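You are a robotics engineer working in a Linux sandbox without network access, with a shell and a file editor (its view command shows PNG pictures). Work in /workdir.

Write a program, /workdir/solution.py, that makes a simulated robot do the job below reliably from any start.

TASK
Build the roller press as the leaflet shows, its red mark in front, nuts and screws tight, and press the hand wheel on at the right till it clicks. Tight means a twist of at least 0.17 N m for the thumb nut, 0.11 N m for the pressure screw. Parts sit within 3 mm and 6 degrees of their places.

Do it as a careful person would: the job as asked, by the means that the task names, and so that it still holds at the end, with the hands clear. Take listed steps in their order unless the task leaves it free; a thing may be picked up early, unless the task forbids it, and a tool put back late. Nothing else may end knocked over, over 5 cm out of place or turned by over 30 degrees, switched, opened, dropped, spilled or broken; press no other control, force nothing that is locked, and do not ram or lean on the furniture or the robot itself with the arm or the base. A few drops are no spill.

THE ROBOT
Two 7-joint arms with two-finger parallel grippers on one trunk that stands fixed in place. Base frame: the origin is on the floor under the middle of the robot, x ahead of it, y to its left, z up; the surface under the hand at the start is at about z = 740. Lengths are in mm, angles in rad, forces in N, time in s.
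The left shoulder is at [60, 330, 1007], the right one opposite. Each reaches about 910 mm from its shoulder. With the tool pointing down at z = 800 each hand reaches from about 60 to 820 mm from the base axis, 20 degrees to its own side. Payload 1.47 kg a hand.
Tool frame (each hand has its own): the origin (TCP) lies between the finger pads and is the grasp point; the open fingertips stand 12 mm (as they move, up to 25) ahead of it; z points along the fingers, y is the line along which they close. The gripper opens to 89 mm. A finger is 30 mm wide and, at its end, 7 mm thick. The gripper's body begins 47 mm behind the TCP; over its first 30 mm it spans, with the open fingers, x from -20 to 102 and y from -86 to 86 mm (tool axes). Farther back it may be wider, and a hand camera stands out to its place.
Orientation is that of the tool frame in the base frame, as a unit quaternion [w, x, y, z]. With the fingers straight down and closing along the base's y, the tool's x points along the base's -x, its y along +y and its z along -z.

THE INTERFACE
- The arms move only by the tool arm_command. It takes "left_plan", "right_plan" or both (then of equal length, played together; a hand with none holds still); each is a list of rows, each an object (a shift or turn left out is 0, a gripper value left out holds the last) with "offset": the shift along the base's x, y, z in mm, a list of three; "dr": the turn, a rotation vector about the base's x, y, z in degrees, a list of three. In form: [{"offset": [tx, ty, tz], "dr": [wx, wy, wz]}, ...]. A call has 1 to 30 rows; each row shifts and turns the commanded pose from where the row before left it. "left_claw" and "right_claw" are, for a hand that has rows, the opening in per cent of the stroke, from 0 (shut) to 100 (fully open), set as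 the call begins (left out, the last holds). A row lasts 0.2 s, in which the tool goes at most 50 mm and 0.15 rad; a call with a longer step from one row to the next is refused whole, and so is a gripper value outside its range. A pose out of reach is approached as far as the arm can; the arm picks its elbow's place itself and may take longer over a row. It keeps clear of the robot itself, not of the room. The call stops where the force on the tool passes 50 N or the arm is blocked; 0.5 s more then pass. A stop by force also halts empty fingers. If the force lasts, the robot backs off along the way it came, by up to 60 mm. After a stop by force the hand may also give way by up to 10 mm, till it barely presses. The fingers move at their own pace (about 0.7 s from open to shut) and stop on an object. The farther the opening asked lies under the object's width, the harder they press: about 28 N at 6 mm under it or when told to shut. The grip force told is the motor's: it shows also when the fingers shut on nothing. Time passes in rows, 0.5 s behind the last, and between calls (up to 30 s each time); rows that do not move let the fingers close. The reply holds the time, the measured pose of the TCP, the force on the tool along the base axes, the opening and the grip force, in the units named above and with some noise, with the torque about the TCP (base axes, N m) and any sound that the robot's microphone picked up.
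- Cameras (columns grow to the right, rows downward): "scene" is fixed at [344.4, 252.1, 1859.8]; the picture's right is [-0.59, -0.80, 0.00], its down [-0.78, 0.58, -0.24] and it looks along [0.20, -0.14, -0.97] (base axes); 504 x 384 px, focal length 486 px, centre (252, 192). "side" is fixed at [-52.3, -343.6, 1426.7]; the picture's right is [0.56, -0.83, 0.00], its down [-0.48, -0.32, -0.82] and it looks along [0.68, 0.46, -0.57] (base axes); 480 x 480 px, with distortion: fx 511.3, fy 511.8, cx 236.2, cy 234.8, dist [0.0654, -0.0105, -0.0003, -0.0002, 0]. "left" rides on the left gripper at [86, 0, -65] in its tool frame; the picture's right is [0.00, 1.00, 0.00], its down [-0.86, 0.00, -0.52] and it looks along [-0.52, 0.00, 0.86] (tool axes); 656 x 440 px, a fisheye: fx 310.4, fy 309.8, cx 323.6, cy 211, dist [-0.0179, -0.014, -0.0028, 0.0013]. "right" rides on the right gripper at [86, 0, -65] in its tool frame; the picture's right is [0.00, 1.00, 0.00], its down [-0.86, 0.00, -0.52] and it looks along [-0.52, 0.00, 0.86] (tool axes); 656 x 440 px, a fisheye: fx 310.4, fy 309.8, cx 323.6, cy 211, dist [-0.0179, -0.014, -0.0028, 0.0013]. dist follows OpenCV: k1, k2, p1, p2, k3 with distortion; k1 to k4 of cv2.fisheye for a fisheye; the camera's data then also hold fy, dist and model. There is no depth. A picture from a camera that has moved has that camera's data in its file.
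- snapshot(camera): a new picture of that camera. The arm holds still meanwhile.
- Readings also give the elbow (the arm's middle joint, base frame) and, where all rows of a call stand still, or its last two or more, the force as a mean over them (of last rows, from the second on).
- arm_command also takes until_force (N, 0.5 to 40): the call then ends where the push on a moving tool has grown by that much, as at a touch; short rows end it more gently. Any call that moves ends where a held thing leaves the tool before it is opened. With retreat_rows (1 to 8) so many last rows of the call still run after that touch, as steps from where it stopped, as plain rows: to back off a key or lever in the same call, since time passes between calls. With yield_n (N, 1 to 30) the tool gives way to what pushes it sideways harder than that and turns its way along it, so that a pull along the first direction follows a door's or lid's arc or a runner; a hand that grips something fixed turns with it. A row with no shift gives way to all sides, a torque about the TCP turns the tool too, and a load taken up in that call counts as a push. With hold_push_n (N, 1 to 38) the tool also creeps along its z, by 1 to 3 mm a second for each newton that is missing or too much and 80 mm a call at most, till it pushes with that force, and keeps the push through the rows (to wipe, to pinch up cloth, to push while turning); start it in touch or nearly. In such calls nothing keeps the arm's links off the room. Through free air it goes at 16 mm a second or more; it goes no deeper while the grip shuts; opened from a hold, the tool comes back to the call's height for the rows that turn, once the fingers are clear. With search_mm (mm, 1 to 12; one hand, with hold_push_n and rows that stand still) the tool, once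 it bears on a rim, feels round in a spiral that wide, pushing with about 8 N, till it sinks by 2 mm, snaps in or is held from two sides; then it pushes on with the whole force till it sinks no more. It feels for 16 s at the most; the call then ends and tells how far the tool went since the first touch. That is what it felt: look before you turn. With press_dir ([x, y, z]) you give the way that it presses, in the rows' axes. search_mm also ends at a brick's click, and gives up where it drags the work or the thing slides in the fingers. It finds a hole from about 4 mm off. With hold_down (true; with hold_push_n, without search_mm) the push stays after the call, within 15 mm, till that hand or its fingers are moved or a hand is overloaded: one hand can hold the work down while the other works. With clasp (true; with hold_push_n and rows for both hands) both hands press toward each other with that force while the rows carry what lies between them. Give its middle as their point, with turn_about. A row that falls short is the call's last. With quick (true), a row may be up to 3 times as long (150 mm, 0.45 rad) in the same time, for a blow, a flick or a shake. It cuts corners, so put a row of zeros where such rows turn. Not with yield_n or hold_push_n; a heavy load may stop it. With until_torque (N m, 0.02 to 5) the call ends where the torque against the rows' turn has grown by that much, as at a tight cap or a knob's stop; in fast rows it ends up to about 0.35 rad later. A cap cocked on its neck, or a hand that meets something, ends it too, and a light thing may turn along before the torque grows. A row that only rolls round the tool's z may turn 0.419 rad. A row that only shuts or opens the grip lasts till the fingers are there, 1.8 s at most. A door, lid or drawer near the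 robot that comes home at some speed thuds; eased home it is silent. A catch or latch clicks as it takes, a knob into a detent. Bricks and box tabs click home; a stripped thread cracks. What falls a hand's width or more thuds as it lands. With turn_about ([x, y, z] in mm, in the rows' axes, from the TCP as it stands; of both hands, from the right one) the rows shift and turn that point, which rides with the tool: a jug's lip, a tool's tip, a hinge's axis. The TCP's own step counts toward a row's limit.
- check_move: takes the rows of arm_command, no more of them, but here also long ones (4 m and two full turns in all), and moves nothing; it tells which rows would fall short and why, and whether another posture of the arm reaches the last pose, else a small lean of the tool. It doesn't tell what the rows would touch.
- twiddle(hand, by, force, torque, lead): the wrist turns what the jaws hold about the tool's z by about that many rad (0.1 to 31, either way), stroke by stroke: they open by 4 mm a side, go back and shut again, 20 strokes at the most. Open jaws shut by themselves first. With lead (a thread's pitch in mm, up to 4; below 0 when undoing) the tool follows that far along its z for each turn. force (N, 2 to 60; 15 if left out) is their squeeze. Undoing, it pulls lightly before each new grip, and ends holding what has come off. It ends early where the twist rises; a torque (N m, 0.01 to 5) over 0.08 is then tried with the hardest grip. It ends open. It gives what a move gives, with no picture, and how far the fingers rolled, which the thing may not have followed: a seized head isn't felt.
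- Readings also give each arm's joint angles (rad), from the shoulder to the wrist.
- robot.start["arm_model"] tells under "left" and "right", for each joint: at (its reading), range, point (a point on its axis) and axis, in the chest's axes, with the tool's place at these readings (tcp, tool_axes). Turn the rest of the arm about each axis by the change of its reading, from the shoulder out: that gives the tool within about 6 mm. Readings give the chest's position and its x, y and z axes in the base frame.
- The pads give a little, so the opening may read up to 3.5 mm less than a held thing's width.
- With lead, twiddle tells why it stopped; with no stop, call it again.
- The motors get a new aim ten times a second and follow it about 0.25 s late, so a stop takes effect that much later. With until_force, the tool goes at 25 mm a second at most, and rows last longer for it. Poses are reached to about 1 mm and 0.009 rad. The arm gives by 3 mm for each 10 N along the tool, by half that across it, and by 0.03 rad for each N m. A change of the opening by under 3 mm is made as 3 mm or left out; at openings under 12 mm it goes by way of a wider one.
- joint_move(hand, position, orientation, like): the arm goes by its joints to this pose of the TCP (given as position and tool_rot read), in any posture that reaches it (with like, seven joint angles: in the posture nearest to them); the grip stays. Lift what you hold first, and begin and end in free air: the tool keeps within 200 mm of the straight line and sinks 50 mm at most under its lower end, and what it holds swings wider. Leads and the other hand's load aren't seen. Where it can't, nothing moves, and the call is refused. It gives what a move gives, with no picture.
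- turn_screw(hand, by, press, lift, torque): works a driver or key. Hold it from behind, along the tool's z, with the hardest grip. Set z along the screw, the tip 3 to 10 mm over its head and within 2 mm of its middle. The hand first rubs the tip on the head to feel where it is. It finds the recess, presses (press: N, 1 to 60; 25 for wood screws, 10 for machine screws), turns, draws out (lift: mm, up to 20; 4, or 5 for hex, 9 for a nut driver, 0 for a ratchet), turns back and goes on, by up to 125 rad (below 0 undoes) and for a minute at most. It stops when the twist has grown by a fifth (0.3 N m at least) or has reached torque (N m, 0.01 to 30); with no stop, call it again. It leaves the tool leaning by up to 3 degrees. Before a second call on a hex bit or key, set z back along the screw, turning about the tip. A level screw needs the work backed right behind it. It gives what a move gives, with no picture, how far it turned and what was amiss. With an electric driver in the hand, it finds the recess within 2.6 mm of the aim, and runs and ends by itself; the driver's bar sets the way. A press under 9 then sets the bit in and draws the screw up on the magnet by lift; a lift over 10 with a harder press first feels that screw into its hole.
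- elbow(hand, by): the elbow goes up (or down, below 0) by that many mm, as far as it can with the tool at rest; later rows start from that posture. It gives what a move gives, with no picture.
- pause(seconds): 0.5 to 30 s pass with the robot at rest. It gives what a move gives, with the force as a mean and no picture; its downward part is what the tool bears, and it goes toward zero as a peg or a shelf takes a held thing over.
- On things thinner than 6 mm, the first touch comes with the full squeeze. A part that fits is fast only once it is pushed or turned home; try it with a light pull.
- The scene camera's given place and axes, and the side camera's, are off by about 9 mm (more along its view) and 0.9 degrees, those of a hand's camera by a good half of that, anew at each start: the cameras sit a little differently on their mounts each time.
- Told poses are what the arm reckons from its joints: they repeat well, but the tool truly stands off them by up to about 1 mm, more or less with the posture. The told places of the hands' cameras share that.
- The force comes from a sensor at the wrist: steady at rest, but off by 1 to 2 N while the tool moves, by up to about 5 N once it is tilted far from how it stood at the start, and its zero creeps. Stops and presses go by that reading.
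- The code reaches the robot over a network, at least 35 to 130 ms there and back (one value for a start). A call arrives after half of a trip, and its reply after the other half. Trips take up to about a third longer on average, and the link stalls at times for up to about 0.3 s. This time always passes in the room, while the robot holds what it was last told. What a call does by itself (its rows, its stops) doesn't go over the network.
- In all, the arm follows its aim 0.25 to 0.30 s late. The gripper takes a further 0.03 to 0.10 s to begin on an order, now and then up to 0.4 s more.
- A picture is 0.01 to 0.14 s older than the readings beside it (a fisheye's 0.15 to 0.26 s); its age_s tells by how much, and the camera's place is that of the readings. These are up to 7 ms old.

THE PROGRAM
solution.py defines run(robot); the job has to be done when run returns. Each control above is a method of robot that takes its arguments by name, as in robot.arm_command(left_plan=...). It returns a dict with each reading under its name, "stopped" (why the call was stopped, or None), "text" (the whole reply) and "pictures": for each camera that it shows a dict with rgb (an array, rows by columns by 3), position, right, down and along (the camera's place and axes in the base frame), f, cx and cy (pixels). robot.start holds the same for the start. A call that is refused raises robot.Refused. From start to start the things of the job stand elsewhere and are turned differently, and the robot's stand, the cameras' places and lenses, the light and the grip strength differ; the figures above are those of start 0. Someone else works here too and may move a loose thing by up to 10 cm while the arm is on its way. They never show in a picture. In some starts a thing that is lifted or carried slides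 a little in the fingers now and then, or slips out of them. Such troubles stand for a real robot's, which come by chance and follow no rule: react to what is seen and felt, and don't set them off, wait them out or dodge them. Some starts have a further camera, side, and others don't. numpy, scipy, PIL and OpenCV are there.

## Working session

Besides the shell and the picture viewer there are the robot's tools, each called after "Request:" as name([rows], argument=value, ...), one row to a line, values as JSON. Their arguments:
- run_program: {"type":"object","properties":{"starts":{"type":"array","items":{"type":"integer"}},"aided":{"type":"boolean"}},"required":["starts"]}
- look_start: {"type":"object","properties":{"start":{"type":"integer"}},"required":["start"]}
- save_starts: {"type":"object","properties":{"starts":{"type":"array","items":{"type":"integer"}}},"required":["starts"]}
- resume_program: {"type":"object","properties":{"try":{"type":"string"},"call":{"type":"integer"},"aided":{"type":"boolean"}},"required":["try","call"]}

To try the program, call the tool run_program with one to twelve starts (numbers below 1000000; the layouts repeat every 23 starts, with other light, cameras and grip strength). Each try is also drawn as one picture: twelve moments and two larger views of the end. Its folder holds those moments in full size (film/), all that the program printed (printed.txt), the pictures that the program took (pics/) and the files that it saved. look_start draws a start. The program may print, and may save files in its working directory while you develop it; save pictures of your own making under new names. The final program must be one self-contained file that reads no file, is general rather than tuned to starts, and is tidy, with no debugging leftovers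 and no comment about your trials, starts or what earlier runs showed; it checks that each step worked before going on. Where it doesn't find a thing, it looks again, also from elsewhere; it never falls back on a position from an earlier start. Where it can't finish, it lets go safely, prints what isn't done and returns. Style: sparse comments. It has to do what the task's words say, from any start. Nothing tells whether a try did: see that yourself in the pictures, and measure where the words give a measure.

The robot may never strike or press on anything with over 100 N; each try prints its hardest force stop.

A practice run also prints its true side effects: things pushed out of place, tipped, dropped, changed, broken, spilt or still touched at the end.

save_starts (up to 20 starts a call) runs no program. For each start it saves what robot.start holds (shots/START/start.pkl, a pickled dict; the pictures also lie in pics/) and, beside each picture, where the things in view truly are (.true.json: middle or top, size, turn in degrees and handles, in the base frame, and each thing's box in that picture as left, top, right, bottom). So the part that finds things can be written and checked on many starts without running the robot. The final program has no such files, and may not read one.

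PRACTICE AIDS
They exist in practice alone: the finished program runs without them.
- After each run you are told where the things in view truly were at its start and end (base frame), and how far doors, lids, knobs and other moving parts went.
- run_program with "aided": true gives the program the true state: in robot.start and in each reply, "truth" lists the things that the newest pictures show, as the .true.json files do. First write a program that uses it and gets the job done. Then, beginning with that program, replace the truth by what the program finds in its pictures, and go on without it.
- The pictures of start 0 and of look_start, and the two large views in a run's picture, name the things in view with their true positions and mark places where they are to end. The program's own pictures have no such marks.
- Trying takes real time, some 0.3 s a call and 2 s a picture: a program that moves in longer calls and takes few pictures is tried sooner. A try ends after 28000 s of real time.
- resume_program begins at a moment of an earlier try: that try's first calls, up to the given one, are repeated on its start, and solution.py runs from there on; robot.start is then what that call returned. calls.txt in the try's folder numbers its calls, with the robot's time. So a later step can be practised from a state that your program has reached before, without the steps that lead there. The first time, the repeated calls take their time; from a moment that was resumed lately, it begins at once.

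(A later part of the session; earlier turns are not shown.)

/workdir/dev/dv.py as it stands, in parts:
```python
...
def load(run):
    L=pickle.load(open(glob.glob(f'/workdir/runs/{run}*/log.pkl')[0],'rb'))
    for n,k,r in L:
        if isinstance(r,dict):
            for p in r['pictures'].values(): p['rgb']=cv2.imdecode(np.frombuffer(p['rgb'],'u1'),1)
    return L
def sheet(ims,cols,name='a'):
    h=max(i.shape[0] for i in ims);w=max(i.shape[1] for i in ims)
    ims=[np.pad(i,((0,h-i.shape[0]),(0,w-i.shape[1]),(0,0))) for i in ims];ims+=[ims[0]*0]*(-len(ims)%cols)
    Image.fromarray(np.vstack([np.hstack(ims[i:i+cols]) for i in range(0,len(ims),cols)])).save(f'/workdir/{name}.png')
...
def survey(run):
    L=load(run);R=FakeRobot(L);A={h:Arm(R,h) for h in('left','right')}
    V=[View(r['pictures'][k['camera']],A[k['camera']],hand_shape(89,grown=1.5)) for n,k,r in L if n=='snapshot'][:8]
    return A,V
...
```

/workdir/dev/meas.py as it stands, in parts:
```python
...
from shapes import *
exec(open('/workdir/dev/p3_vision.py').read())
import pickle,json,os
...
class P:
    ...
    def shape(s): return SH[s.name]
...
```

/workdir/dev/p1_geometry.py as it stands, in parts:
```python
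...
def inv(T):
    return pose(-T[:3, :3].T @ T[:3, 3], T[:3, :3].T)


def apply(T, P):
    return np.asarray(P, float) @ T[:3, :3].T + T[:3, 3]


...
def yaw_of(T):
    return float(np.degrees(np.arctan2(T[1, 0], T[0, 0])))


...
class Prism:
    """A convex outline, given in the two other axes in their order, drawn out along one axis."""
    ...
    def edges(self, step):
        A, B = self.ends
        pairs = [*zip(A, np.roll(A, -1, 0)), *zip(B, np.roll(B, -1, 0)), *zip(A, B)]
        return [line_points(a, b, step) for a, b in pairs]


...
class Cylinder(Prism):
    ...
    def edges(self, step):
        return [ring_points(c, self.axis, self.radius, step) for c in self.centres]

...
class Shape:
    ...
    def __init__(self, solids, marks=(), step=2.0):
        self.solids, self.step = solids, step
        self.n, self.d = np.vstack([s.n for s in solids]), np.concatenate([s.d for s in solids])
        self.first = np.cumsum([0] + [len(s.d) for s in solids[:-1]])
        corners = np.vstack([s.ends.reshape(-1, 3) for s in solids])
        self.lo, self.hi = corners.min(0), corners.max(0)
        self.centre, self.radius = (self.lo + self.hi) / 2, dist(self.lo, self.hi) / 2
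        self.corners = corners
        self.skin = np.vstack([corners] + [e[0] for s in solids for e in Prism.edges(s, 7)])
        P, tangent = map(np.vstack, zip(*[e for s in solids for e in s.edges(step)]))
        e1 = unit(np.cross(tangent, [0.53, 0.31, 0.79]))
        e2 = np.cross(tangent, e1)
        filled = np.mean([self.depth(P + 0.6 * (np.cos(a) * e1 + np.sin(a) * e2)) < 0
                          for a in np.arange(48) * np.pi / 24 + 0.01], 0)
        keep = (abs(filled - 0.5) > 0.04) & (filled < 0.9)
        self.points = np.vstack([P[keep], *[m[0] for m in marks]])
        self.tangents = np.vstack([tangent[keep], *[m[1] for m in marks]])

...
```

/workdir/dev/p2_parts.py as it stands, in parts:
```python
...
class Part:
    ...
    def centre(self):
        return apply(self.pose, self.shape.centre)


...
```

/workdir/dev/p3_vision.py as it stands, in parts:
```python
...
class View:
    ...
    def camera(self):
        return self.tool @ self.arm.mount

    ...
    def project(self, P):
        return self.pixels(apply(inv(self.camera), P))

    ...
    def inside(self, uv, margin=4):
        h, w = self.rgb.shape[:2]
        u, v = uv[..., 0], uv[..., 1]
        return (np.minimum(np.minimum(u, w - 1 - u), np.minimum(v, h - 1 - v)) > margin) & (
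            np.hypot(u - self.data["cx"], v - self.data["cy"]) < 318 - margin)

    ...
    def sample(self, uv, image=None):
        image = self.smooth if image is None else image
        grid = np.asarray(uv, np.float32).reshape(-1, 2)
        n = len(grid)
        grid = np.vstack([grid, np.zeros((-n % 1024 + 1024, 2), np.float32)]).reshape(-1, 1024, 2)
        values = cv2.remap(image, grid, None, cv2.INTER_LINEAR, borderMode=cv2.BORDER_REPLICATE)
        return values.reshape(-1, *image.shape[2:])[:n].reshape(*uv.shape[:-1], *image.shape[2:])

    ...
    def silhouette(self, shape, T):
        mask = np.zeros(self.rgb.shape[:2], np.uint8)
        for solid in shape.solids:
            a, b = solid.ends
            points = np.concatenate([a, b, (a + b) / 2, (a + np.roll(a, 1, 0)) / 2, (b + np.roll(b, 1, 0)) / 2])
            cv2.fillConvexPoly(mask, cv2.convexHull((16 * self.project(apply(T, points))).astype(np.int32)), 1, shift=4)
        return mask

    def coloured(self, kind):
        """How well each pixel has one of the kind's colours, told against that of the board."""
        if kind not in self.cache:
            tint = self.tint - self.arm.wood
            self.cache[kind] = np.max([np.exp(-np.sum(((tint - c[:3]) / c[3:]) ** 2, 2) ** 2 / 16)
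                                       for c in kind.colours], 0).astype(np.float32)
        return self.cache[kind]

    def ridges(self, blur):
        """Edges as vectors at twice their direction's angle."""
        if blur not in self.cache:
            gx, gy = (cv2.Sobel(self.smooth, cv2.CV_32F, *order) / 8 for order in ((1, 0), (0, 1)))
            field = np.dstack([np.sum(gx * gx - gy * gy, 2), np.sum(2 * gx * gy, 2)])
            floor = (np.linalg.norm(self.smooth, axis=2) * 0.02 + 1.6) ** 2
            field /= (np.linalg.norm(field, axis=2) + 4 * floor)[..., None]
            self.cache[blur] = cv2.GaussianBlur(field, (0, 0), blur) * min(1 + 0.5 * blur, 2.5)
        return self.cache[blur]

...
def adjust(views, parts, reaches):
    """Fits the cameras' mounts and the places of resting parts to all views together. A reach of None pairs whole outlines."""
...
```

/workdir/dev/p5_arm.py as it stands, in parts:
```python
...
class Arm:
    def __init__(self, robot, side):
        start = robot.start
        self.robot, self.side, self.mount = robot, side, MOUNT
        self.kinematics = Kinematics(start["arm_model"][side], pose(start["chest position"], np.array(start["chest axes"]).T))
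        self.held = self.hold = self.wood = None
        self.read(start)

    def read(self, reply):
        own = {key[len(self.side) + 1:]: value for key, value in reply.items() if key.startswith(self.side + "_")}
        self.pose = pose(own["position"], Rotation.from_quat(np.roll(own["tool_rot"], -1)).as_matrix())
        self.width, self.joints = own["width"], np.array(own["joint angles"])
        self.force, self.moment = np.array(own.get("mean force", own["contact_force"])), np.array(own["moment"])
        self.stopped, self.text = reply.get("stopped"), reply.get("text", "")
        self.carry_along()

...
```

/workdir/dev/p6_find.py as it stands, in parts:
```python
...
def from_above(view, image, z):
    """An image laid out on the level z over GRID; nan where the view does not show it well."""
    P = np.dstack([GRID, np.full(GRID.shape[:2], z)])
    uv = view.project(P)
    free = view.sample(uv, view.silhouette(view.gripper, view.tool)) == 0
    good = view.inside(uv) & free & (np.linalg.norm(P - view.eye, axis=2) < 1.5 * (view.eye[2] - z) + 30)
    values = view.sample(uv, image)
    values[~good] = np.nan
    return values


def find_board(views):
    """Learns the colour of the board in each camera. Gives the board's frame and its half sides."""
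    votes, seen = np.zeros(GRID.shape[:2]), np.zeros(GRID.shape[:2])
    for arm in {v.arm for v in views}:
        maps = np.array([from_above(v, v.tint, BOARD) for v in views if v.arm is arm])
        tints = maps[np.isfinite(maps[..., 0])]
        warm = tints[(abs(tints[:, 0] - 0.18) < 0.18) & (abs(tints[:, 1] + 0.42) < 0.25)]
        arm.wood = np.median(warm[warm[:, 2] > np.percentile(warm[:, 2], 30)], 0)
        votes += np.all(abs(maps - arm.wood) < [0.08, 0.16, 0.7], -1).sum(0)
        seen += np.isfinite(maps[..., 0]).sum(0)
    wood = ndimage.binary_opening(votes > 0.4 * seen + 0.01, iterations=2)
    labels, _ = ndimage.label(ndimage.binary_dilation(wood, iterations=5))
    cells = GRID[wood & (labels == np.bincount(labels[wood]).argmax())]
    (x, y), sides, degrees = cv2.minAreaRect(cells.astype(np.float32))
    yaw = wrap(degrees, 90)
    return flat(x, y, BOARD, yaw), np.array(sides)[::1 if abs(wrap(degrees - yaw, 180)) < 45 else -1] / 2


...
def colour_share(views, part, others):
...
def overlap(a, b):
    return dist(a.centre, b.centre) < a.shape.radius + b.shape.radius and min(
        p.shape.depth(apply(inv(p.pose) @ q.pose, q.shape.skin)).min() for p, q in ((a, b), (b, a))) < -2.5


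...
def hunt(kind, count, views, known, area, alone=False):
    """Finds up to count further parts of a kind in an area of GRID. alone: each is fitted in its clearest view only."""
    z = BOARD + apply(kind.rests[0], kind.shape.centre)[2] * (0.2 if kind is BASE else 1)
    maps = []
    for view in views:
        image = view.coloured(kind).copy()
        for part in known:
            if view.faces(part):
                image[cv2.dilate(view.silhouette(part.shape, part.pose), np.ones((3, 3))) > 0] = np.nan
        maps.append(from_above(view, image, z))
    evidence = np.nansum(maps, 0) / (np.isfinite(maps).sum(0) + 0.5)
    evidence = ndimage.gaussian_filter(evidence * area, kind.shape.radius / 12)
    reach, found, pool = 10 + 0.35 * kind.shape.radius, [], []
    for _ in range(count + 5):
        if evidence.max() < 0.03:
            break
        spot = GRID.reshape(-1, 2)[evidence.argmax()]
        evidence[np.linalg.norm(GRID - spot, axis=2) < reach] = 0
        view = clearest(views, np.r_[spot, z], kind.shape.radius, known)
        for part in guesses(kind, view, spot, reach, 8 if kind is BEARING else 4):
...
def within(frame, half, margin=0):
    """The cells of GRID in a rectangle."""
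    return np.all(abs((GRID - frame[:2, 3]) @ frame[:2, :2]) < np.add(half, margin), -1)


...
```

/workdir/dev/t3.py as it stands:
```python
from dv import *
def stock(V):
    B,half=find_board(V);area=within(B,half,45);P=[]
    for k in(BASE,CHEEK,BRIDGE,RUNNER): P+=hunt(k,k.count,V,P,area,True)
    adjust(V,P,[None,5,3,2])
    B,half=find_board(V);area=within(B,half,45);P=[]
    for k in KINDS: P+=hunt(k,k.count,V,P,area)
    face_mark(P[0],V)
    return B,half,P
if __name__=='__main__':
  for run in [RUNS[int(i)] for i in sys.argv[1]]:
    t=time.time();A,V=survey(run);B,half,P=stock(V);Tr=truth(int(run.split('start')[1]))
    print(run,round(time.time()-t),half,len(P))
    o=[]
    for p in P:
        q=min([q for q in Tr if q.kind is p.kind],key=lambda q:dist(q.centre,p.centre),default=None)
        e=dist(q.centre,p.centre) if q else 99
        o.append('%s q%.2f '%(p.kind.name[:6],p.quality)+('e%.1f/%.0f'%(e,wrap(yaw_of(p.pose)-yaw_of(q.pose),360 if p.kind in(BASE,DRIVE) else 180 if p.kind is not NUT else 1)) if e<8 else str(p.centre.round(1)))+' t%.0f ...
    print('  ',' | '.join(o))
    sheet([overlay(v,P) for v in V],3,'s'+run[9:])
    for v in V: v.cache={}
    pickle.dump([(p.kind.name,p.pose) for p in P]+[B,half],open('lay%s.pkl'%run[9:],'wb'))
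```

```bash
cd /workdir/dev && python - <<'E'
s=open('p1_geometry.py').read()
s=s.replace("        self.corners = corners\n","        self.corners, self.core = corners, np.vstack([(s.ends.reshape(-1, 3) + s.ends.mean((0, 1))) / 2 for s in solids])\n")
open('p1_geometry.py','w').write(s)
s=open('p6_find.py').read()
s=s.replace("apply(inv(p.pose) @ q.pose, q.shape.skin)).min() for p, q in ((a, b), (b, a))) < -2.5","apply(inv(p.pose) @ q.pose, np.vstack([q.shape.skin, q.shape.core]))).min()\n        for p, q in ((a, b), (b, a))) < -2")
open('p6_find.py','w').write(s)
E
export OMP_NUM_THREADS=1 OPENBLAS_NUM_THREADS=1; (python t3.py 0123 > o1.txt 2>&1 & python t3.py 4567 > o2.txt 2>&1; wait; cat o1.txt o2.txt)
```

```text
009_start9 62 [165.1  440.27] 18
   base q0.68 e1.4/0 t0 | cheek q0.75 e0.9/0 t0 | cheek q0.85 e1.2/0 t0 | slidin q0.87 e1.3/-1 t5 | drive  q0.70 e0.5/0 t0 | bed ro q0.31 [804.3 -93.6 762. ] t0 | runner q0.60 e0.9/-0 t0 | runner q0.57 e0.3/-0 t0 | bridge q0.93 e0.8/0 t1 | bridge q0.93 e0.7/0 t1 | hand w q0.77 [ 746.5 -296.7  783.9] t0 | bearin q0.72 e1.4/0 t180 | bearin q0.69 e1.2/0 t180 | bearin q0.67 e1.4/-1 t0 | bearin q0.64 e2.2/-1 t0 | thumb  q0.50 [ 700.3 -131.8  766. ] t67 | thumb  q0.47 [ 826.7 -173.4  753.3] t61 | thumb  q0.36 [ 700.8 -160.2  763.4] t74
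009_start12 53 [164. 438.] 16
   base q0.78 e0.3/-1 t0 | cheek q0.72 e0.4/-0 t0 | cheek q0.84 e0.3/-0 t0 | slidin q0.85 e0.7/-0 t5 | drive  q0.74 e1.3/-0 t0 | bridge q0.94 e1.1/-0 t1 | bridge q0.95 e1.2/-0 t0 | hand w q0.78 [ 716.7 -254.1  784. ] t0 | bearin q0.73 e0.6/-0 t0 | bearin q0.66 e0.8/0 t180 | bearin q0.72 e0.6/-0 t180 | bearin q0.65 e0.7/0 t0 | pressu q0.75 [ 489.3 -276.1  772.5] t0 | pressu q0.76 [ 489.4 -216.   772.5] t0 | thumb  q0.43 [ 677.4 -119.2  755.2] t80 | thumb  q0.41 [674.3 -36.7 761.5] t70
009_start13 38 [172. 440.] 21
   base q0.80 e0.8/0 t0 | cheek q0.83 e1.2/-0 t0 | cheek q0.86 e1.2/0 t0 | slidin q0.89 e1.4/-0 t0 | drive  q0.69 e1.0/-1 t0 | bed ro q0.79 e1.4/-0 t0 | runner q0.56 e1.7/-0 t0 | runner q0.60 e1.3/0 t0 | bridge q0.91 e0.9/0 t0 | bridge q0.92 e1.0/0 t0 | hand w q0.74 [ 817.9 -353.   784. ] t0 | bearin q0.79 e1.2/-0 t180 | bearin q0.82 e1.4/0 t180 | bearin q0.70 e1.2/-0 t0 | bearin q0.72 e1.1/-0 t0 | pressu q0.75 [ 590.8 -315.2  772.5] t0 | pressu q0.80 [ 590.8 -375.5  772.5] t0 | thumb  q0.82 [ 590.7 -254.   753. ] t0 | thumb  q0.84 e0.9/-0 t0 | thumb  q0.84 [ 590.8 -201.   753. ] t0 | thumb  q0.82 e1.0/0 t0
010_start5 54 [164. 442.] 19
   base q0.73 e0.4/0 t0 | cheek q0.78 e0.4/-0 t0 | cheek q0.83 e0.4/0 t0 | slidin q0.86 e1.3/-0 t7 | drive  q0.67 e3.2/0 t12 | bed ro q0.30 [882.8 -71.5 762. ] t0 | runner q0.55 e0.2/-0 t0 | runner q0.48 e1.1/-1 t0 | bridge q0.90 e4.3/0 t0 | bridge q0.94 e5.1/-0 t0 | hand w q0.74 [ 748.4 -345.   779.7] t0 | bearin q0.72 e0.3/-0 t180 | bearin q0.68 e0.4/-0 t180 | bearin q0.69 e0.5/1 t0 | bearin q0.72 e0.4/-0 t0 | thumb  q0.81 [ 519.2 -191.5  750.6] t3 | thumb  q0.43 [ 703.  -197.7  762.3] t76 | thumb  q0.39 [ 702.6 -165.3  764.6] t76 | thumb  q0.34 [ 701.3 -129.1  772.2] t87
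010_start6 57 [164. 446.] 16
   base q0.77 e0.4/0 t0 | cheek q0.74 e0.4/0 t0 | cheek q0.82 e0.4/0 t0 | slidin q0.85 e0.5/-0 t4 | drive  q0.64 e1.1/-0 t0 | bridge q0.86 e1.1/-0 t1 | bridge q0.91 e1.2/-0 t0 | hand w q0.70 [ 717.  -254.2  783.9] t0 | bearin q0.71 e0.7/-0 t180 | bearin q0.71 e0.7/-1 t10 | bearin q0.64 e0.8/0 t180 | pressu q0.67 [ 489.1 -275.9  772.5] t0 | pressu q0.65 [ 489.4 -215.9  772.5] t0 | thumb  q0.45 [ 677.2 -117.   757.3] t77 | thumb  q0.40 [678.4 -95.4 754.8] t75 | thumb  q0.32 [671.4 -52.2 756.8] t90
010_start19 54 [165.86 441.51] 21
   base q0.76 e0.4/0 t0 | cheek q0.82 e0.6/0 t0 | cheek q0.81 e0.8/0 t0 | slidin q0.86 e0.6/-1 t5 | drive  q0.63 e1.2/-0 t0 | bed ro q0.38 [845.1  60.2 762. ] t0 | runner q0.52 e1.0/-0 t0 | runner q0.56 e1.1/0 t0 | bridge q0.88 e1.1/0 t0 | bridge q0.89 e1.2/0 t2 | hand w q0.70 [ 781.  -208.7  784. ] t0 | bearin q0.74 e0.9/-1 t0 | bearin q0.76 e0.9/-0 t180 | bearin q0.75 e1.4/0 t0 | bearin q0.70 e0.5/0 t180 | pressu q0.82 [ 553.3 -227.6  772.5] t0 | pressu q0.77 [ 564.2 -139.3  755.7] t75 | thumb  q0.82 [556.  -53.1 753. ] t0 | thumb  q0.81 e1.0/0 t0 | thumb  q0.80 e1.0/-0 t0 | thumb  q0.43 [740.2   8.2 765.2] t74
010_start0 57 [167.26 442.03] 15
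   base q0.73 e1.0/-0 t0 | cheek q0.83 e0.7/-0 t0 | cheek q0.83 e1.1/-0 t0 | slidin q0.83 e1.4/0 t5 | drive  q0.46 e0.9/-1 t0 | runner q0.37 [834.7 230.4 754. ] t0 | bridge q0.82 e5.5/-0 t0 | bridge q0.94 e5.5/-0 t0 | hand w q0.71 [ 716.1 -208.8  778.6] t1 | bearin q0.72 e0.8/-0 t0 | bearin q0.69 e1.4/-0 t180 | bearin q0.73 e0.9/0 t0 | bearin q0.65 e2.1/-0 t180 | pressu q0.73 [ 488.7 -226.7  768. ] t1 | thumb  q0.44 [815.3  33.1 749.4] t63
010_start8 58 [166. 442.] 20
   base q0.75 e1.1/-0 t0 | cheek q0.80 e2.1/-0 t0 | cheek q0.81 e2.2/-0 t0 | slidin q0.83 e2.1/-0 t1 | drive  q0.57 e4.2/0 t6 | runner q0.48 e0.8/0 t0 | runner q0.44 e0.4/-1 t0 | bridge q0.88 e5.0/-0 t3 | bridge q0.88 e5.0/-0 t0 | hand w q0.66 [ 716.9 -153.1  779.7] t6 | bearin q0.67 e2.0/0 t0 | bearin q0.64 e2.6/0 t180 | bearin q0.65 e3.0/-0 t180 | bearin q0.77 e3.2/0 t0 | pressu q0.73 [ 512.3 -190.7  754.1] t89 | pressu q0.74 [ 489.2 -114.9  767.9] t1 | thumb  q0.71 e0.5/0 t0 | thumb  q0.78 e2.1/-0 t2 | thumb  q0.44 [674.2  -9.  762.6] t72 | thumb  q0.31 [678.4  18.8 756.8] t90
```

```bash
cd /workdir/dev && cat > t4.py <<'E'
from dv import *
ims=[]
for run in('009_start12','010_start0','009_start9'):
    A,V=survey(run);B,half=find_board(V)
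    v=V[4];ims+=[v.rgb]+[np.dstack([(255*v.coloured(k)).astype('u1') for k in ks]) for ks in((ROLLER,RUNNER,SCREW),(BEARING,CHEEK,BED))]
sheet(ims,3)
E
python t4.py
```

```text
(no output)
```

View /workdir/a.png

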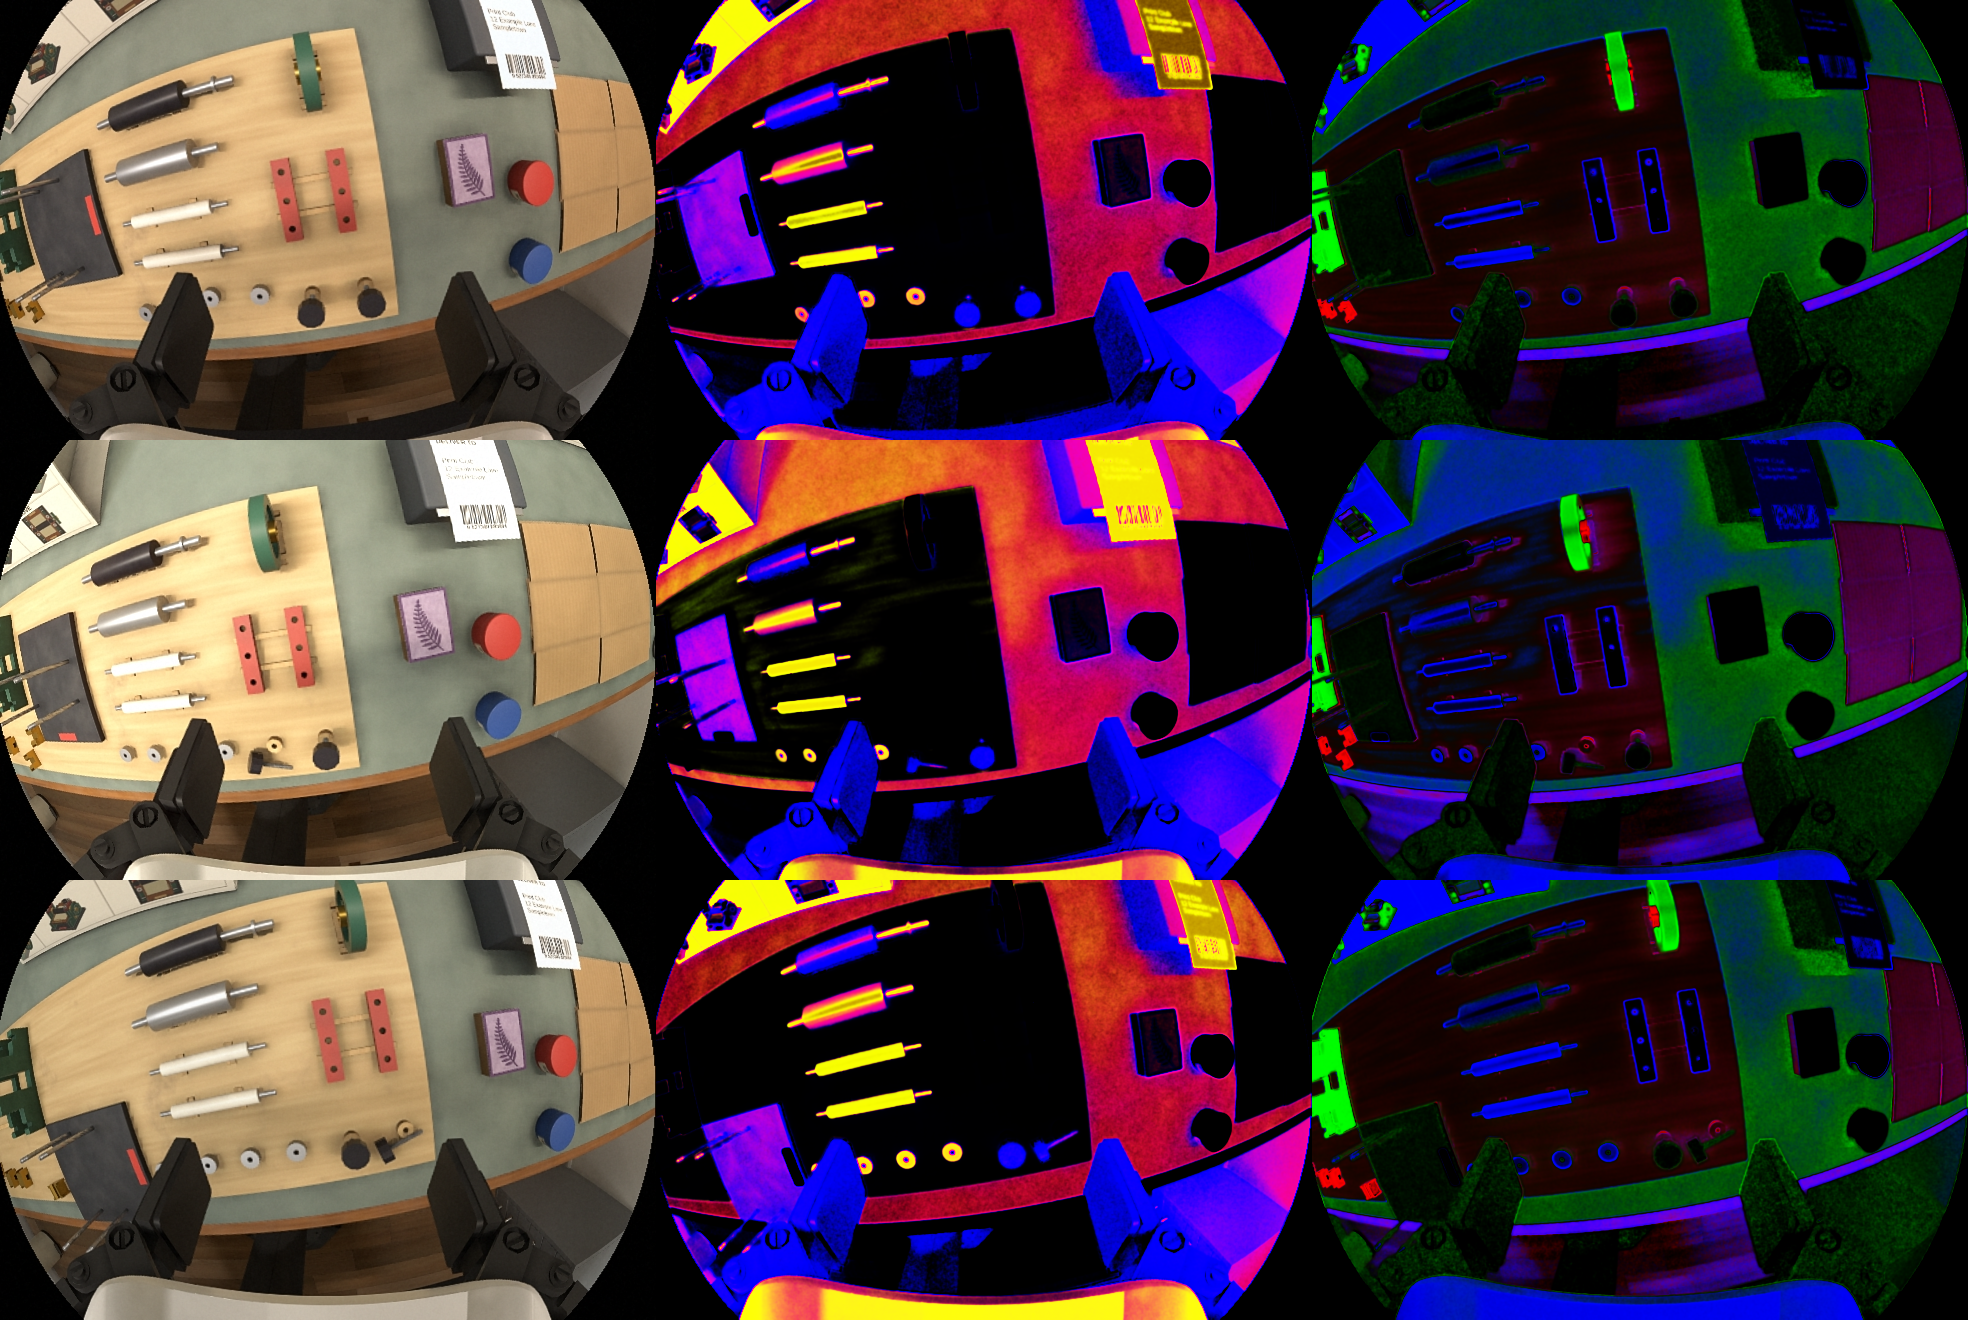

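```bash
cd /workdir/dev && python - <<'E'
s=open('p3_vision.py').read()
a=s.index('    def coloured(');b=s.index('    def ridges(')
s=s[:a]+'''    def coloured(self, kind):
        """How well each pixel has one of the kind's colours, told against that of the board, and not the table's."""
        if kind not in self.cache:
            def near(middle, spread):
                return np.exp(-np.sum(((self.tint - middle) / spread) ** 2, 2) ** 2 / 16)
            best = np.max([near(self.arm.wood + c[:3], c[3:]) for c in kind.colours], 0)
            self.cache[kind] = np.float32(best * (1 - near(self.arm.table, [0.03, 0.05, 0.35])))
        return self.cache[kind]

'''+s[b:]
open('p3_vision.py','w').write(s)
s=open('p5_arm.py').read()
s=s.replace("self.hold = self.wood = None","self.hold = self.wood = self.table = None")
open('p5_arm.py','w').write(s)
s=open('p6_find.py').read()
s=s.replace('''Learns the colour of the board in each camera.''','''Learns the colours of board and table in each camera.''')
s=s.replace('''        votes += np.all(''','''        off = tints - arm.wood
        arm.table = np.median(tints[np.all(abs(off - [-0.23, 0.25, -0.4]) < [0.07, 0.12, 0.4], 1)], 0)
        votes += np.all(''')
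open('p6_find.py','w').write(s)
s=open('t3.py').read()
s=s.replace("area=within(B,half,45)","area=within(B,half,-4)").replace("(BASE,CHEEK,BRIDGE,RUNNER)","(BASE,CHEEK,DRIVE,ROLLER,RUNNER)")
s=s.replace("    for k in KINDS: P+=hunt(k,k.count,V,P,area)\n","    for k in KINDS: P+=hunt(k,k.count,V,P,area)\n    for k in KINDS:\n        n=k.count-sum(p.kind is k for p in P)\n        if n: P+=hunt(k,n,V,P,within(B,half,40));print('wider',k.name)\n")
s=s.replace("print(run,round(time.time()-t),half,len(P))","print(run,round(time.time()-t),half,len(P),[a.table-a.wood for a in A.values()])")
open('t3.py','w').write(s)
E
export OMP_NUM_THREADS=1 OPENBLAS_NUM_THREADS=1; (python t3.py 0123 > o1.txt 2>&1 & python t3.py 4567 > o2.txt 2>&1; wait; cat o1.txt o2.txt | sed 's/, dtype=float32//g')
```

```text
wider pressure screw
009_start9 64 [165.12 441.02] 19 [array([-0.22,  0.22, -0.3 ]), array([-0.2 ,  0.2 , -0.28])]
   base q0.69 e1.5/0 t0 | cheek q0.75 e0.9/0 t0 | cheek q0.85 e1.1/0 t0 | slidin q0.87 e1.2/-1 t5 | drive  q0.72 e0.6/0 t0 | bed ro q0.77 e0.2/0 t0 | runner q0.62 e0.8/-0 t0 | runner q0.57 e0.4/-0 t0 | bridge q0.92 e0.8/0 t1 | bridge q0.92 e0.8/0 t0 | hand w q0.77 [ 746.5 -296.8  784. ] t0 | bearin q0.73 e1.4/0 t180 | bearin q0.70 e1.3/0 t180 | bearin q0.67 e1.5/-1 t0 | bearin q0.64 e2.1/-1 t0 | thumb  q0.81 [ 516.3 -149.7  753. ] t0 | thumb  q0.78 [ 517.4 -202.6  753. ] t0 | thumb  q0.80 e0.5/0 t0 | thumb  q0.82 e0.4/-0 t0
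wider runner
009_start12 57 [164. 438.] 19 [array([-0.21,  0.22, -0.29]), array([-0.2 ,  0.21, -0.21])]
   base q0.78 e0.2/-1 t0 | cheek q0.72 e0.4/-0 t0 | cheek q0.84 e0.3/-0 t0 | slidin q0.85 e0.7/-0 t5 | drive  q0.75 e1.4/-0 t0 | bed ro q0.81 e0.7/-0 t0 | bridge q0.94 e1.3/-0 t1 | bridge q0.94 e1.4/-0 t1 | hand w q0.78 [ 716.8 -254.2  784. ] t0 | bearin q0.73 e0.6/-0 t0 | bearin q0.67 e0.8/0 t180 | bearin q0.73 e0.7/-0 t180 | bearin q0.66 e0.7/0 t0 | pressu q0.73 [ 489.1 -276.2  772.5] t0 | pressu q0.74 [ 489.3 -216.1  772.5] t0 | thumb  q0.61 [556.8 -65.7 752.8] t103 | thumb  q0.79 [ 500.2 -159.   753. ] t0 | thumb  q0.58 [ 558.5 -117.4  760.1] t102 | thumb  q0.57 [557.9 -33.8 758.2] t101
009_start13 49 [172. 440.] 21 [array([-0.23,  0.23, -0.3 ]), array([-0.22,  0.22, -0.33])]
   base q0.80 e0.7/0 t0 | cheek q0.83 e1.2/-0 t0 | cheek q0.86 e1.1/0 t0 | slidin q0.89 e1.3/-0 t0 | drive  q0.69 e1.0/-0 t0 | bed ro q0.79 e1.4/-0 t0 | runner q0.56 e1.7/-0 t0 | runner q0.61 e1.3/0 t0 | bridge q0.89 e1.2/0 t0 | bridge q0.91 e1.3/0 t0 | hand w q0.71 [ 817.7 -352.8  784.1] t0 | bearin q0.80 e1.2/-0 t180 | bearin q0.83 e1.3/0 t180 | bearin q0.71 e1.2/-0 t0 | bearin q0.73 e1.0/-1 t0 | pressu q0.74 [ 590.8 -315.3  772.5] t0 | pressu q0.79 [ 590.7 -375.7  772.5] t0 | thumb  q0.82 e0.8/0 t0 | thumb  q0.79 [ 590.7 -254.1  753. ] t0 | thumb  q0.82 [ 590.7 -201.1  753. ] t0 | thumb  q0.82 e0.9/0 t0
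wider pressure screw
010_start5 50 [164. 442.] 19 [array([-0.22,  0.22, -0.32]), array([-0.21,  0.21, -0.26])]
   base q0.77 e0.6/1 t0 | cheek q0.78 e0.6/-0 t0 | cheek q0.84 e0.7/0 t0 | slidin q0.84 e1.3/-0 t7 | drive  q0.70 e0.4/0 t0 | bed ro q0.74 e0.7/-0 t0 | runner q0.60 e0.5/-0 t0 | runner q0.55 e0.7/-0 t0 | bridge q0.92 e1.0/-0 t1 | bridge q0.94 e1.1/0 t1 | hand w q0.73 [ 746.9 -343.5  784. ] t0 | bearin q0.73 e0.2/-0 t180 | bearin q0.69 e0.1/-0 t180 | bearin q0.69 e0.2/0 t0 | bearin q0.72 e0.6/-0 t0 | thumb  q0.78 e0.7/-0 t0 | thumb  q0.78 [ 519.7 -191.5  753. ] t0 | thumb  q0.82 [ 537.7 -242.6  753. ] t0 | thumb  q0.79 e0.7/0 t0
wider runner
wider bearing
010_start6 74 [164. 448.] 18 [array([-0.2 ,  0.21, -0.26]), array([-0.2 ,  0.2 , -0.23])]
   base q0.77 e0.4/0 t0 | cheek q0.74 e0.4/0 t0 | cheek q0.81 e0.4/0 t0 | slidin q0.85 e0.7/-0 t4 | drive  q0.64 e1.2/-0 t0 | bed ro q0.74 e0.6/-0 t0 | bridge q0.79 e1.2/-0 t1 | bridge q0.86 e1.4/-0 t0 | hand w q0.68 [ 717.4 -254.3  783.9] t0 | bearin q0.72 e0.8/-0 t180 | bearin q0.66 e0.9/0 t180 | pressu q0.66 [ 488.7 -276.1  772.5] t0 | pressu q0.61 [ 489.  -215.9  772.5] t0 | thumb  q0.51 [608.  -51.7 756.8] t90 | thumb  q0.51 [ 608.2 -101.1  756.8] t90 | thumb  q0.56 [558.3 -34.1 758.5] t102 | thumb  q0.59 [556.7 -59.4 751.7] t102 | bearin q0.71 e0.6/-1 t10
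010_start19 46 [165.77 441.62] 21 [array([-0.22,  0.23, -0.36]), array([-0.21,  0.21, -0.29])]
   base q0.76 e0.4/0 t0 | cheek q0.82 e0.6/0 t0 | cheek q0.80 e0.8/0 t0 | slidin q0.86 e0.6/-1 t5 | drive  q0.65 e1.1/-0 t0 | bed ro q0.77 e0.5/0 t0 | runner q0.53 e0.8/-1 t0 | runner q0.56 e0.9/1 t0 | bridge q0.86 e1.1/0 t0 | bridge q0.85 e1.5/0 t2 | hand w q0.70 [ 781.5 -208.9  784. ] t0 | bearin q0.74 e0.8/-1 t0 | bearin q0.76 e0.9/-0 t180 | bearin q0.71 e0.5/0 t180 | bearin q0.75 e1.4/0 t0 | pressu q0.76 [ 553.1 -227.8  772.5] t0 | pressu q0.74 [ 564.1 -139.2  755.7] t75 | thumb  q0.79 [555.9 -53.  753. ] t0 | thumb  q0.79 e0.9/0 t0 | thumb  q0.76 [ 555.1 -106.4  753. ] t0 | thumb  q0.79 e0.9/0 t0
wider pressure screw
wider thumb nut
010_start0 66 [167.31 441.93] 17 [array([-0.25,  0.14, -0.43]), array([-0.17,  0.19, -0.27])]
   base q0.76 e1.2/-0 t0 | cheek q0.83 e0.5/-0 t0 | cheek q0.74 e0.9/-0 t0 | slidin q0.83 e1.2/0 t5 | drive  q0.64 e0.8/-0 t0 | bed ro q0.76 e1.4/-0 t0 | runner q0.61 e1.5/-0 t0 | runner q0.63 e1.4/-0 t0 | bridge q0.86 e1.5/-0 t0 | bridge q0.91 e1.8/-0 t1 | hand w q0.69 [ 715.3 -208.9  784. ] t0 | bearin q0.71 e0.9/-0 t0 | bearin q0.68 e1.4/-0 t180 | bearin q0.72 e0.9/0 t0 | bearin q0.65 e2.0/-0 t180 | pressu q0.72 [ 488.4 -226.4  772.5] t0 | thumb  q0.70 e1.6/0 t0
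010_start8 50 [166. 440.] 21 [array([-0.21,  0.22, -0.25]), array([-0.21,  0.22, -0.24])]
   base q0.79 e0.6/-0 t0 | cheek q0.81 e1.5/-0 t0 | cheek q0.82 e1.8/-0 t0 | slidin q0.83 e2.2/-0 t1 | drive  q0.65 e0.7/-0 t0 | bed ro q0.74 e0.2/-0 t0 | runner q0.55 e0.2/-1 t0 | runner q0.55 e0.6/0 t0 | bridge q0.82 e0.8/-0 t0 | bridge q0.84 e0.7/-0 t2 | hand w q0.67 [ 716.2 -153.1  784. ] t0 | bearin q0.70 e1.6/0 t0 | bearin q0.63 e2.5/0 t180 | bearin q0.63 e2.8/-0 t180 | bearin q0.78 e3.0/0 t0 | pressu q0.65 [ 489.3 -114.7  772.5] t0 | pressu q0.74 [ 512.3 -190.1  759. ] t90 | thumb  q0.80 e0.7/-0 t0 | thumb  q0.78 e0.8/0 t0 | thumb  q0.73 [489.5 -53.5 753. ] t0 | thumb  q0.80 [488.9  -1.3 753. ] t0
```

```bash
cd /workdir/dev && cat > t5.py <<'E'
from dv import *
import dv
run,kn=sys.argv[1],sys.argv[2];K=getattr(dv,kn)
A,V=survey(run);lay=pickle.load(open('lay%s.pkl'%run[9:],'rb'));B,half=find_board(V)
P=[Part([k for k in KINDS if k.name==n][0],T) for n,T in lay[:-2]]
adjust(V,[p for p in P if p.kind in(BASE,CHEEK,DRIVE,ROLLER,BRIDGE)],[None,5,3,2])
P=[p for p in P if KINDS.index(p.kind)<KINDS.index(K)]
g0,s0=dv.guesses,dv.settle
def g(kind,view,spot,reach,keep):
    r=g0(kind,view,spot,reach,keep);print('seed',spot,V.index(view),[(p.centre.round().tolist(),round(yaw_of(p.pose))) for p in r]);return r
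def s(p,*a):
    s0(p,*a);print('    ',p.centre,round(p.quality,2),round(colour_share(V,p,P),2));return p
dv.guesses=g;dv.settle=s
hunt(K,K.count,V,P,within(B,half,-4))
E
python t5.py 009_start12 RUNNER | head -20; python t5.py 009_start9 SCREW | head -30;  python t5.py 010_start0 NUT | head -30
```

```text
seed [638. 508.] 0 [([629.0, 540.0, 754.0], 97)]
     [626.82 540.25 754.  ] 0.62 0.75
seed [674. 508.] 0 [([653.0, 540.0, 754.0], 97), ([701.0, 500.0, 754.0], 7)]
     [651.65 541.89 754.  ] 0.68 0.74
     [703.32 499.06 754.  ] 0.24 0.52
seed [602. 504.] 0 [([628.0, 541.0, 754.0], 97)]
     [626.81 540.25 754.  ] 0.62 0.74
seed [654. 476.] 3 [([629.0, 468.0, 754.0], 97)]
     [630.43 467.19 754.21] 0.54 0.62
seed [654. 540.] 0 [([628.0, 541.0, 754.0], 97)]
     [626.85 540.25 754.  ] 0.62 0.76
seed [618. 472.] 3 [([654.0, 470.0, 754.0], 90)]
     [657.75 470.23 754.  ] 0.51 0.69
seed [618. 540.] 0 [([652.0, 543.0, 754.0], 90)]
     [651.66 541.89 754.  ] 0.68 0.76
seed [574. 132.] 1 [([573.0, 123.0, 756.0], 105), ([554.0, 119.0, 756.0], -75), ([594.0, 145.0, 772.0], 0), ([588.0, 129.0, 773.0], 0)]
     [572.72 129.74 755.66] 0.15 0.9
     [555.48 118.57 755.66] 0.02 0.93
     [591.3  138.54 772.5 ] 0.18 0.84
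     [585.94 128.06 772.5 ] 0.28 0.92
seed [566. 152.] 2 [([585.0, 162.0, 756.0], 180), ([575.0, 146.0, 756.0], 90), ([588.0, 148.0, 773.0], 0), ([582.0, 160.0, 772.0], 0)]
     [586.78 162.38 755.66] 0.2 0.84
     [573.55 144.08 755.67] 0.18 0.88
     [580.03 131.96 771.02] 0.45 0.93
     [577.58 159.42 772.5 ] 0.06 0.9
seed [554. 124.] 2 [([574.0, 128.0, 756.0], 90), ([586.0, 128.0, 773.0], 0), ([585.0, 126.0, 772.0], 0), ([580.0, 131.0, 756.0], -15)]
     [574.96 127.32 754.57] 0.41 0.86
     [579.48 126.59 772.5 ] 0.69 0.93
     [590.62 127.5  772.5 ] 0.23 0.86
     [575.76 132.73 755.66] 0.05 0.94
seed [534. 132.] 2 [([526.0, 159.0, 756.0], 180), ([535.0, 159.0, 772.0], 0), ([557.0, 143.0, 756.0], 75), ([564.0, 138.0, 773.0], 0)]
     [522.15 159.46 755.66] 0.07 0.89
     [532.3  157.26 772.5 ] 0.02 0.88
     [557.35 142.43 755.66] 0.15 0.94
     [569.5  136.93 772.5 ] 0.08 0.94
seed [542. 152.] 2 [([574.0, 155.0, 756.0], 90), ([535.0, 160.0, 756.0], 180), ([573.0, 158.0, 772.0], 0), ([540.0, 185.0, 756.0], -60)]
     [573.46 149.04 755.67] 0.17 0.87
     [532.36 160.65 755.66] 0.06 0.89
     [578.82 159.39 772.5 ] 0.07 0.9
     [540.31 180.48 755.66] 0.05 0.89
seed [582. 112.] 2 [([577.0, 92.0, 756.0], 90), ([588.0, 132.0, 756.0], 0), ([583.0, 85.0, 772.0], 0), ([590.0, 92.0, 773.0], 0)]
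     [575.67  93.67 755.67] 0.17 0.85
     [588.82 132.18 755.65] 0.21 0.89
     [583.43  86.53 772.5 ] 0.11 0.91
     [587.17  94.4  772.5 ] 0.11 0.89
seed [646. 524.] 0 [([637.0, 502.0, 753.0], 0), ([635.0, 501.0, 757.0], 30), ([638.0, 503.0, 757.0], 90), ([635.0, 501.0, 757.0], 0)]
     [637.12 501.92 753.  ] 0.0 0.0
     [630.77 495.56 756.8 ] 0.25 0.62
     [638.18 502.53 756.8 ] 0.0 0.85
     [639.02 497.21 756.8 ] 0.24 0.66
seed [610. 516.] 0 [([603.0, 495.0, 753.0], 0), ([601.0, 495.0, 757.0], 105), ([605.0, 496.0, 757.0], 15)]
     [603.22 494.66 753.  ] 0.0 0.0
     [601.15 486.09 753.55] 0.15 0.06
     [599.24 488.46 753.23] 0.15 0.11
seed [662. 524.] 0 [([651.0, 501.0, 757.0], 15), ([667.0, 507.0, 753.0], 0)]
     [650.68 499.67 756.8 ] 0.46 0.9
     [666.7 507.  753. ] 0.0 0.0
seed [630. 520.] 0 [([619.0, 498.0, 753.0], 0), ([619.0, 498.0, 757.0], 15), ([619.0, 499.0, 757.0], 105)]
     [618.93 498.26 753.  ] 0.0 0.0
     [617.02 492.8  756.79] 0.34 0.62
     [619.05 498.5  756.8 ] 0.0 0.89
seed [614. 532.] 0 [([592.0, 544.0, 757.0], 105), ([594.0, 545.0, 753.0], 0), ([598.0, 534.0, 757.0], 15)]
     [592.35 542.4  756.8 ] 0.34 0.71
     [593.83 548.98 753.  ] 0.13 0.77
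     [597.84 534.31 756.8 ] 0.0 0.78
seed [678. 528.] 0 [([667.0, 505.0, 757.0], 15), ([667.0, 507.0, 753.0], 0)]
     [666.71 502.83 756.8 ] 0.48 0.91
     [667.12 507.32 753.  ] 0.0 0.0
seed [490.  56.] 1 [([493.0, 53.0, 753.0], 0), ([494.0, 54.0, 757.0], 135)]
     [493.63  53.66 753.01] 0.72 0.53
     [494.95  54.52 756.8 ] 0.35 0.61
seed [634. 536.] 0 [([655.0, 529.0, 757.0], 120), ([612.0, 545.0, 757.0], 30), ([613.0, 548.0, 757.0], 150), ([611.0, 547.0, 753.0], 0)]
     [654.83 529.22 756.8 ] 0.0 0.87
     [612.33 545.25 756.8 ] 0.0 0.86
     [612.62 547.66 756.8 ] 0.0 0.86
```

```bash
cd /workdir/dev && python - <<'E'
s=open('p6_find.py').read()
a=s.index("    maps = []\n    for view in views:\n        image");b=s.index("    evidence = ndimage.gaussian")
s=s[:a]+'''    maps = [from_above(v, np.where(v.covered(known), np.nan, v.coloured(kind)), z) for v in views]
    evidence = np.nansum(maps, 0) / (np.isfinite(maps).sum(0) + 0.7)
'''+s[b:]
s=s.replace('''    free = view.sample(uv, view.silhouette(view.gripper, view.tool)) == 0
''','''    free = view.sample(uv, view.fingers) == 0
''')
open('p6_find.py','w').write(s)
s=open('p3_vision.py').read()
s=s.replace('''        for solid in shape.solids:
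            a, b = solid.ends
            points = np.concatenate([a, b, (a + b) / 2, (a + np.roll(a, 1, 0)) / 2, (b + np.roll(b, 1, 0)) / 2])
            cv2.fillConvexPoly(mask, cv2.convexHull((16 * self.project(apply(T, points))).astype(np.int32)), 1, shift=4)
        return mask
''','''        for hull in np.split((16 * self.project(apply(T, shape.skin))).astype(np.int32), shape.cuts):
            cv2.fillConvexPoly(mask, cv2.convexHull(hull), 1, shift=4)
        return mask

    @functools.cached_property
    def fingers(self):
        return self.silhouette(self.gripper, self.tool)

    def covered(self, parts):
        mask = np.zeros_like(self.fingers)
        for part in parts:
            if self.inside(self.project(part.centre), -part.shape.radius):
                mask |= self.silhouette(part.shape, part.pose)
        return cv2.dilate(mask, np.ones((5, 5))) > 0
''')
open('p3_vision.py','w').write(s)
s=open('p1_geometry.py').read()
s=s.replace('''        self.skin = np.vstack([corners] + [e[0] for s in solids for e in Prism.edges(s, 7)])
''','''        skins = [np.vstack([*s.ends, *[e[0] for e in Prism.edges(s, 8) if len(e[0]) > 1]]) for s in solids]
        self.skin, self.cuts = np.vstack(skins), np.cumsum([len(s) for s in skins[:-1]], dtype=int)
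''')
open('p1_geometry.py','w').write(s)
E
export OMP_NUM_THREADS=1 OPENBLAS_NUM_THREADS=1; python -m cProfile -s cumtime t3.py 0 | head -50 | cut -c1-170
```

```text
009_start9 50 [165.19 441.02] 21 [array([-0.22,  0.22, -0.3 ], dtype=float32), array([-0.2 ,  0.2 , -0.28], dtype=float32)]
   base q0.69 e1.5/0 t0 | cheek q0.75 e0.9/0 t0 | cheek q0.85 e1.1/0 t0 | slidin q0.87 e1.2/-1 t5 | drive  q0.72 e0.7/0 t0 | bed ro q0.77 e0.3/0 t0 | runner q0.62 e0.8/-0
         10871514 function calls (10854320 primitive calls) in 54.267 seconds

   Ordered by: cumulative time

   ncalls  tottime  percall  cumtime  percall filename:lineno(function)
    421/1    0.006    0.000   54.269   54.269 {built-in method builtins.exec}
        1    0.002    0.002   54.268   54.268 t3.py:1(<module>)
        1    0.001    0.001   50.064   50.064 t3.py:2(stock)
       16    0.129    0.008   47.301    2.956 p6_find.py:101(hunt)
      245    0.175    0.001   19.954    0.081 p3_vision.py:214(fit)
       42    0.088    0.002   18.908    0.450 p6_find.py:71(guesses)
     1652    0.473    0.000   18.600    0.011 p3_vision.py:141(best_shift)
       96    0.006    0.000   18.170    0.189 p6_find.py:59(settle)
     4116    0.394    0.000   14.623    0.004 p3_vision.py:70(outline)
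    36068    0.976    0.000    9.953    0.000 p1_geometry.py:172(hides)
     1652    9.145    0.006    9.145    0.006 {matchTemplate}
      792    0.021    0.000    9.027    0.011 p3_vision.py:193(matches_of)
     2296    0.022    0.000    8.752    0.004 p3_vision.py:166(__init__)
     4761    0.489    0.000    8.584    0.002 p3_vision.py:61(clear)
     3367    0.060    0.000    5.545    0.002 p3_vision.py:171(seek)
     3367    1.446    0.000    5.155    0.002 p3_vision.py:81(edges_near)
   255909    5.149    0.000    5.149    0.000 {method 'reduce' of 'numpy.ufunc' objects}
    10724    2.164    0.000    5.058    0.000 p1_geometry.py:163(entry)
     4116    0.211    0.000    4.793    0.001 p1_geometry.py:182(outline)
     8437    0.840    0.000    4.793    0.001 p3_vision.py:177(rows)
    57260    1.270    0.000    4.046    0.000 numeric.py:1556(cross)
   128847    1.120    0.000    3.980    0.000 _linalg.py:2623(norm)
      245    0.005    0.000    3.263    0.013 p3_vision.py:207(agreement)
    60082    2.346    0.000    3.041    0.000 p3_vision.py:24(pixels)
    26334    0.080    0.000    2.866    0.000 p3_vision.py:33(project)
     2089    0.094    0.000    2.800    0.001 p3_vision.py:122(coloured)
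    22597    2.764    0.000    2.764    0.000 {method 'reduceat' of 'numpy.ufunc' objects}
      184    1.578    0.009    2.629    0.014 p3_vision.py:125(near)
   171780    0.671    0.000    2.452    0.000 numeric.py:1482(moveaxis)
        1    0.041    0.041    2.272    2.272 p3_vision.py:234(adjust)
      144    0.170    0.001    2.193    0.015 p6_find.py:13(from_above)
    13468    0.584    0.000    2.003    0.000 p3_vision.py:86(<genexpr>)
    10405    0.132    0.000    1.864    0.000 p3_vision.py:53(sample)
    34684    0.073    0.000    1.832    0.000 fromnumeric.py:2338(sum)
    34788    0.089    0.000    1.822    0.000 fromnumeric.py:69(_wrapreduction)
        1    0.000    0.000    1.789    1.789 dv.py:13(sheet)
        1    0.000    0.000    1.779    1.779 Image.py:2592(save)
        1    0.000    0.000    1.755    1.755 PngImagePlugin.py:1328(_save)
        1    0.000    0.000    1.755    1.755 ImageFile.py:644(_save)
        1    0.002    0.002    1.755    1.755 ImageFile.py:672(_encode_tile)
       49    1.740    0.036    1.740    0.036 {method 'encode' of 'ImagingEncoder' objects}
     1149    1.213    0.001    1.728    0.002 p1_geometry.py:159(depth)
       58    0.005    0.000    1.712    0.030 __init__.py:1(<module>)
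```

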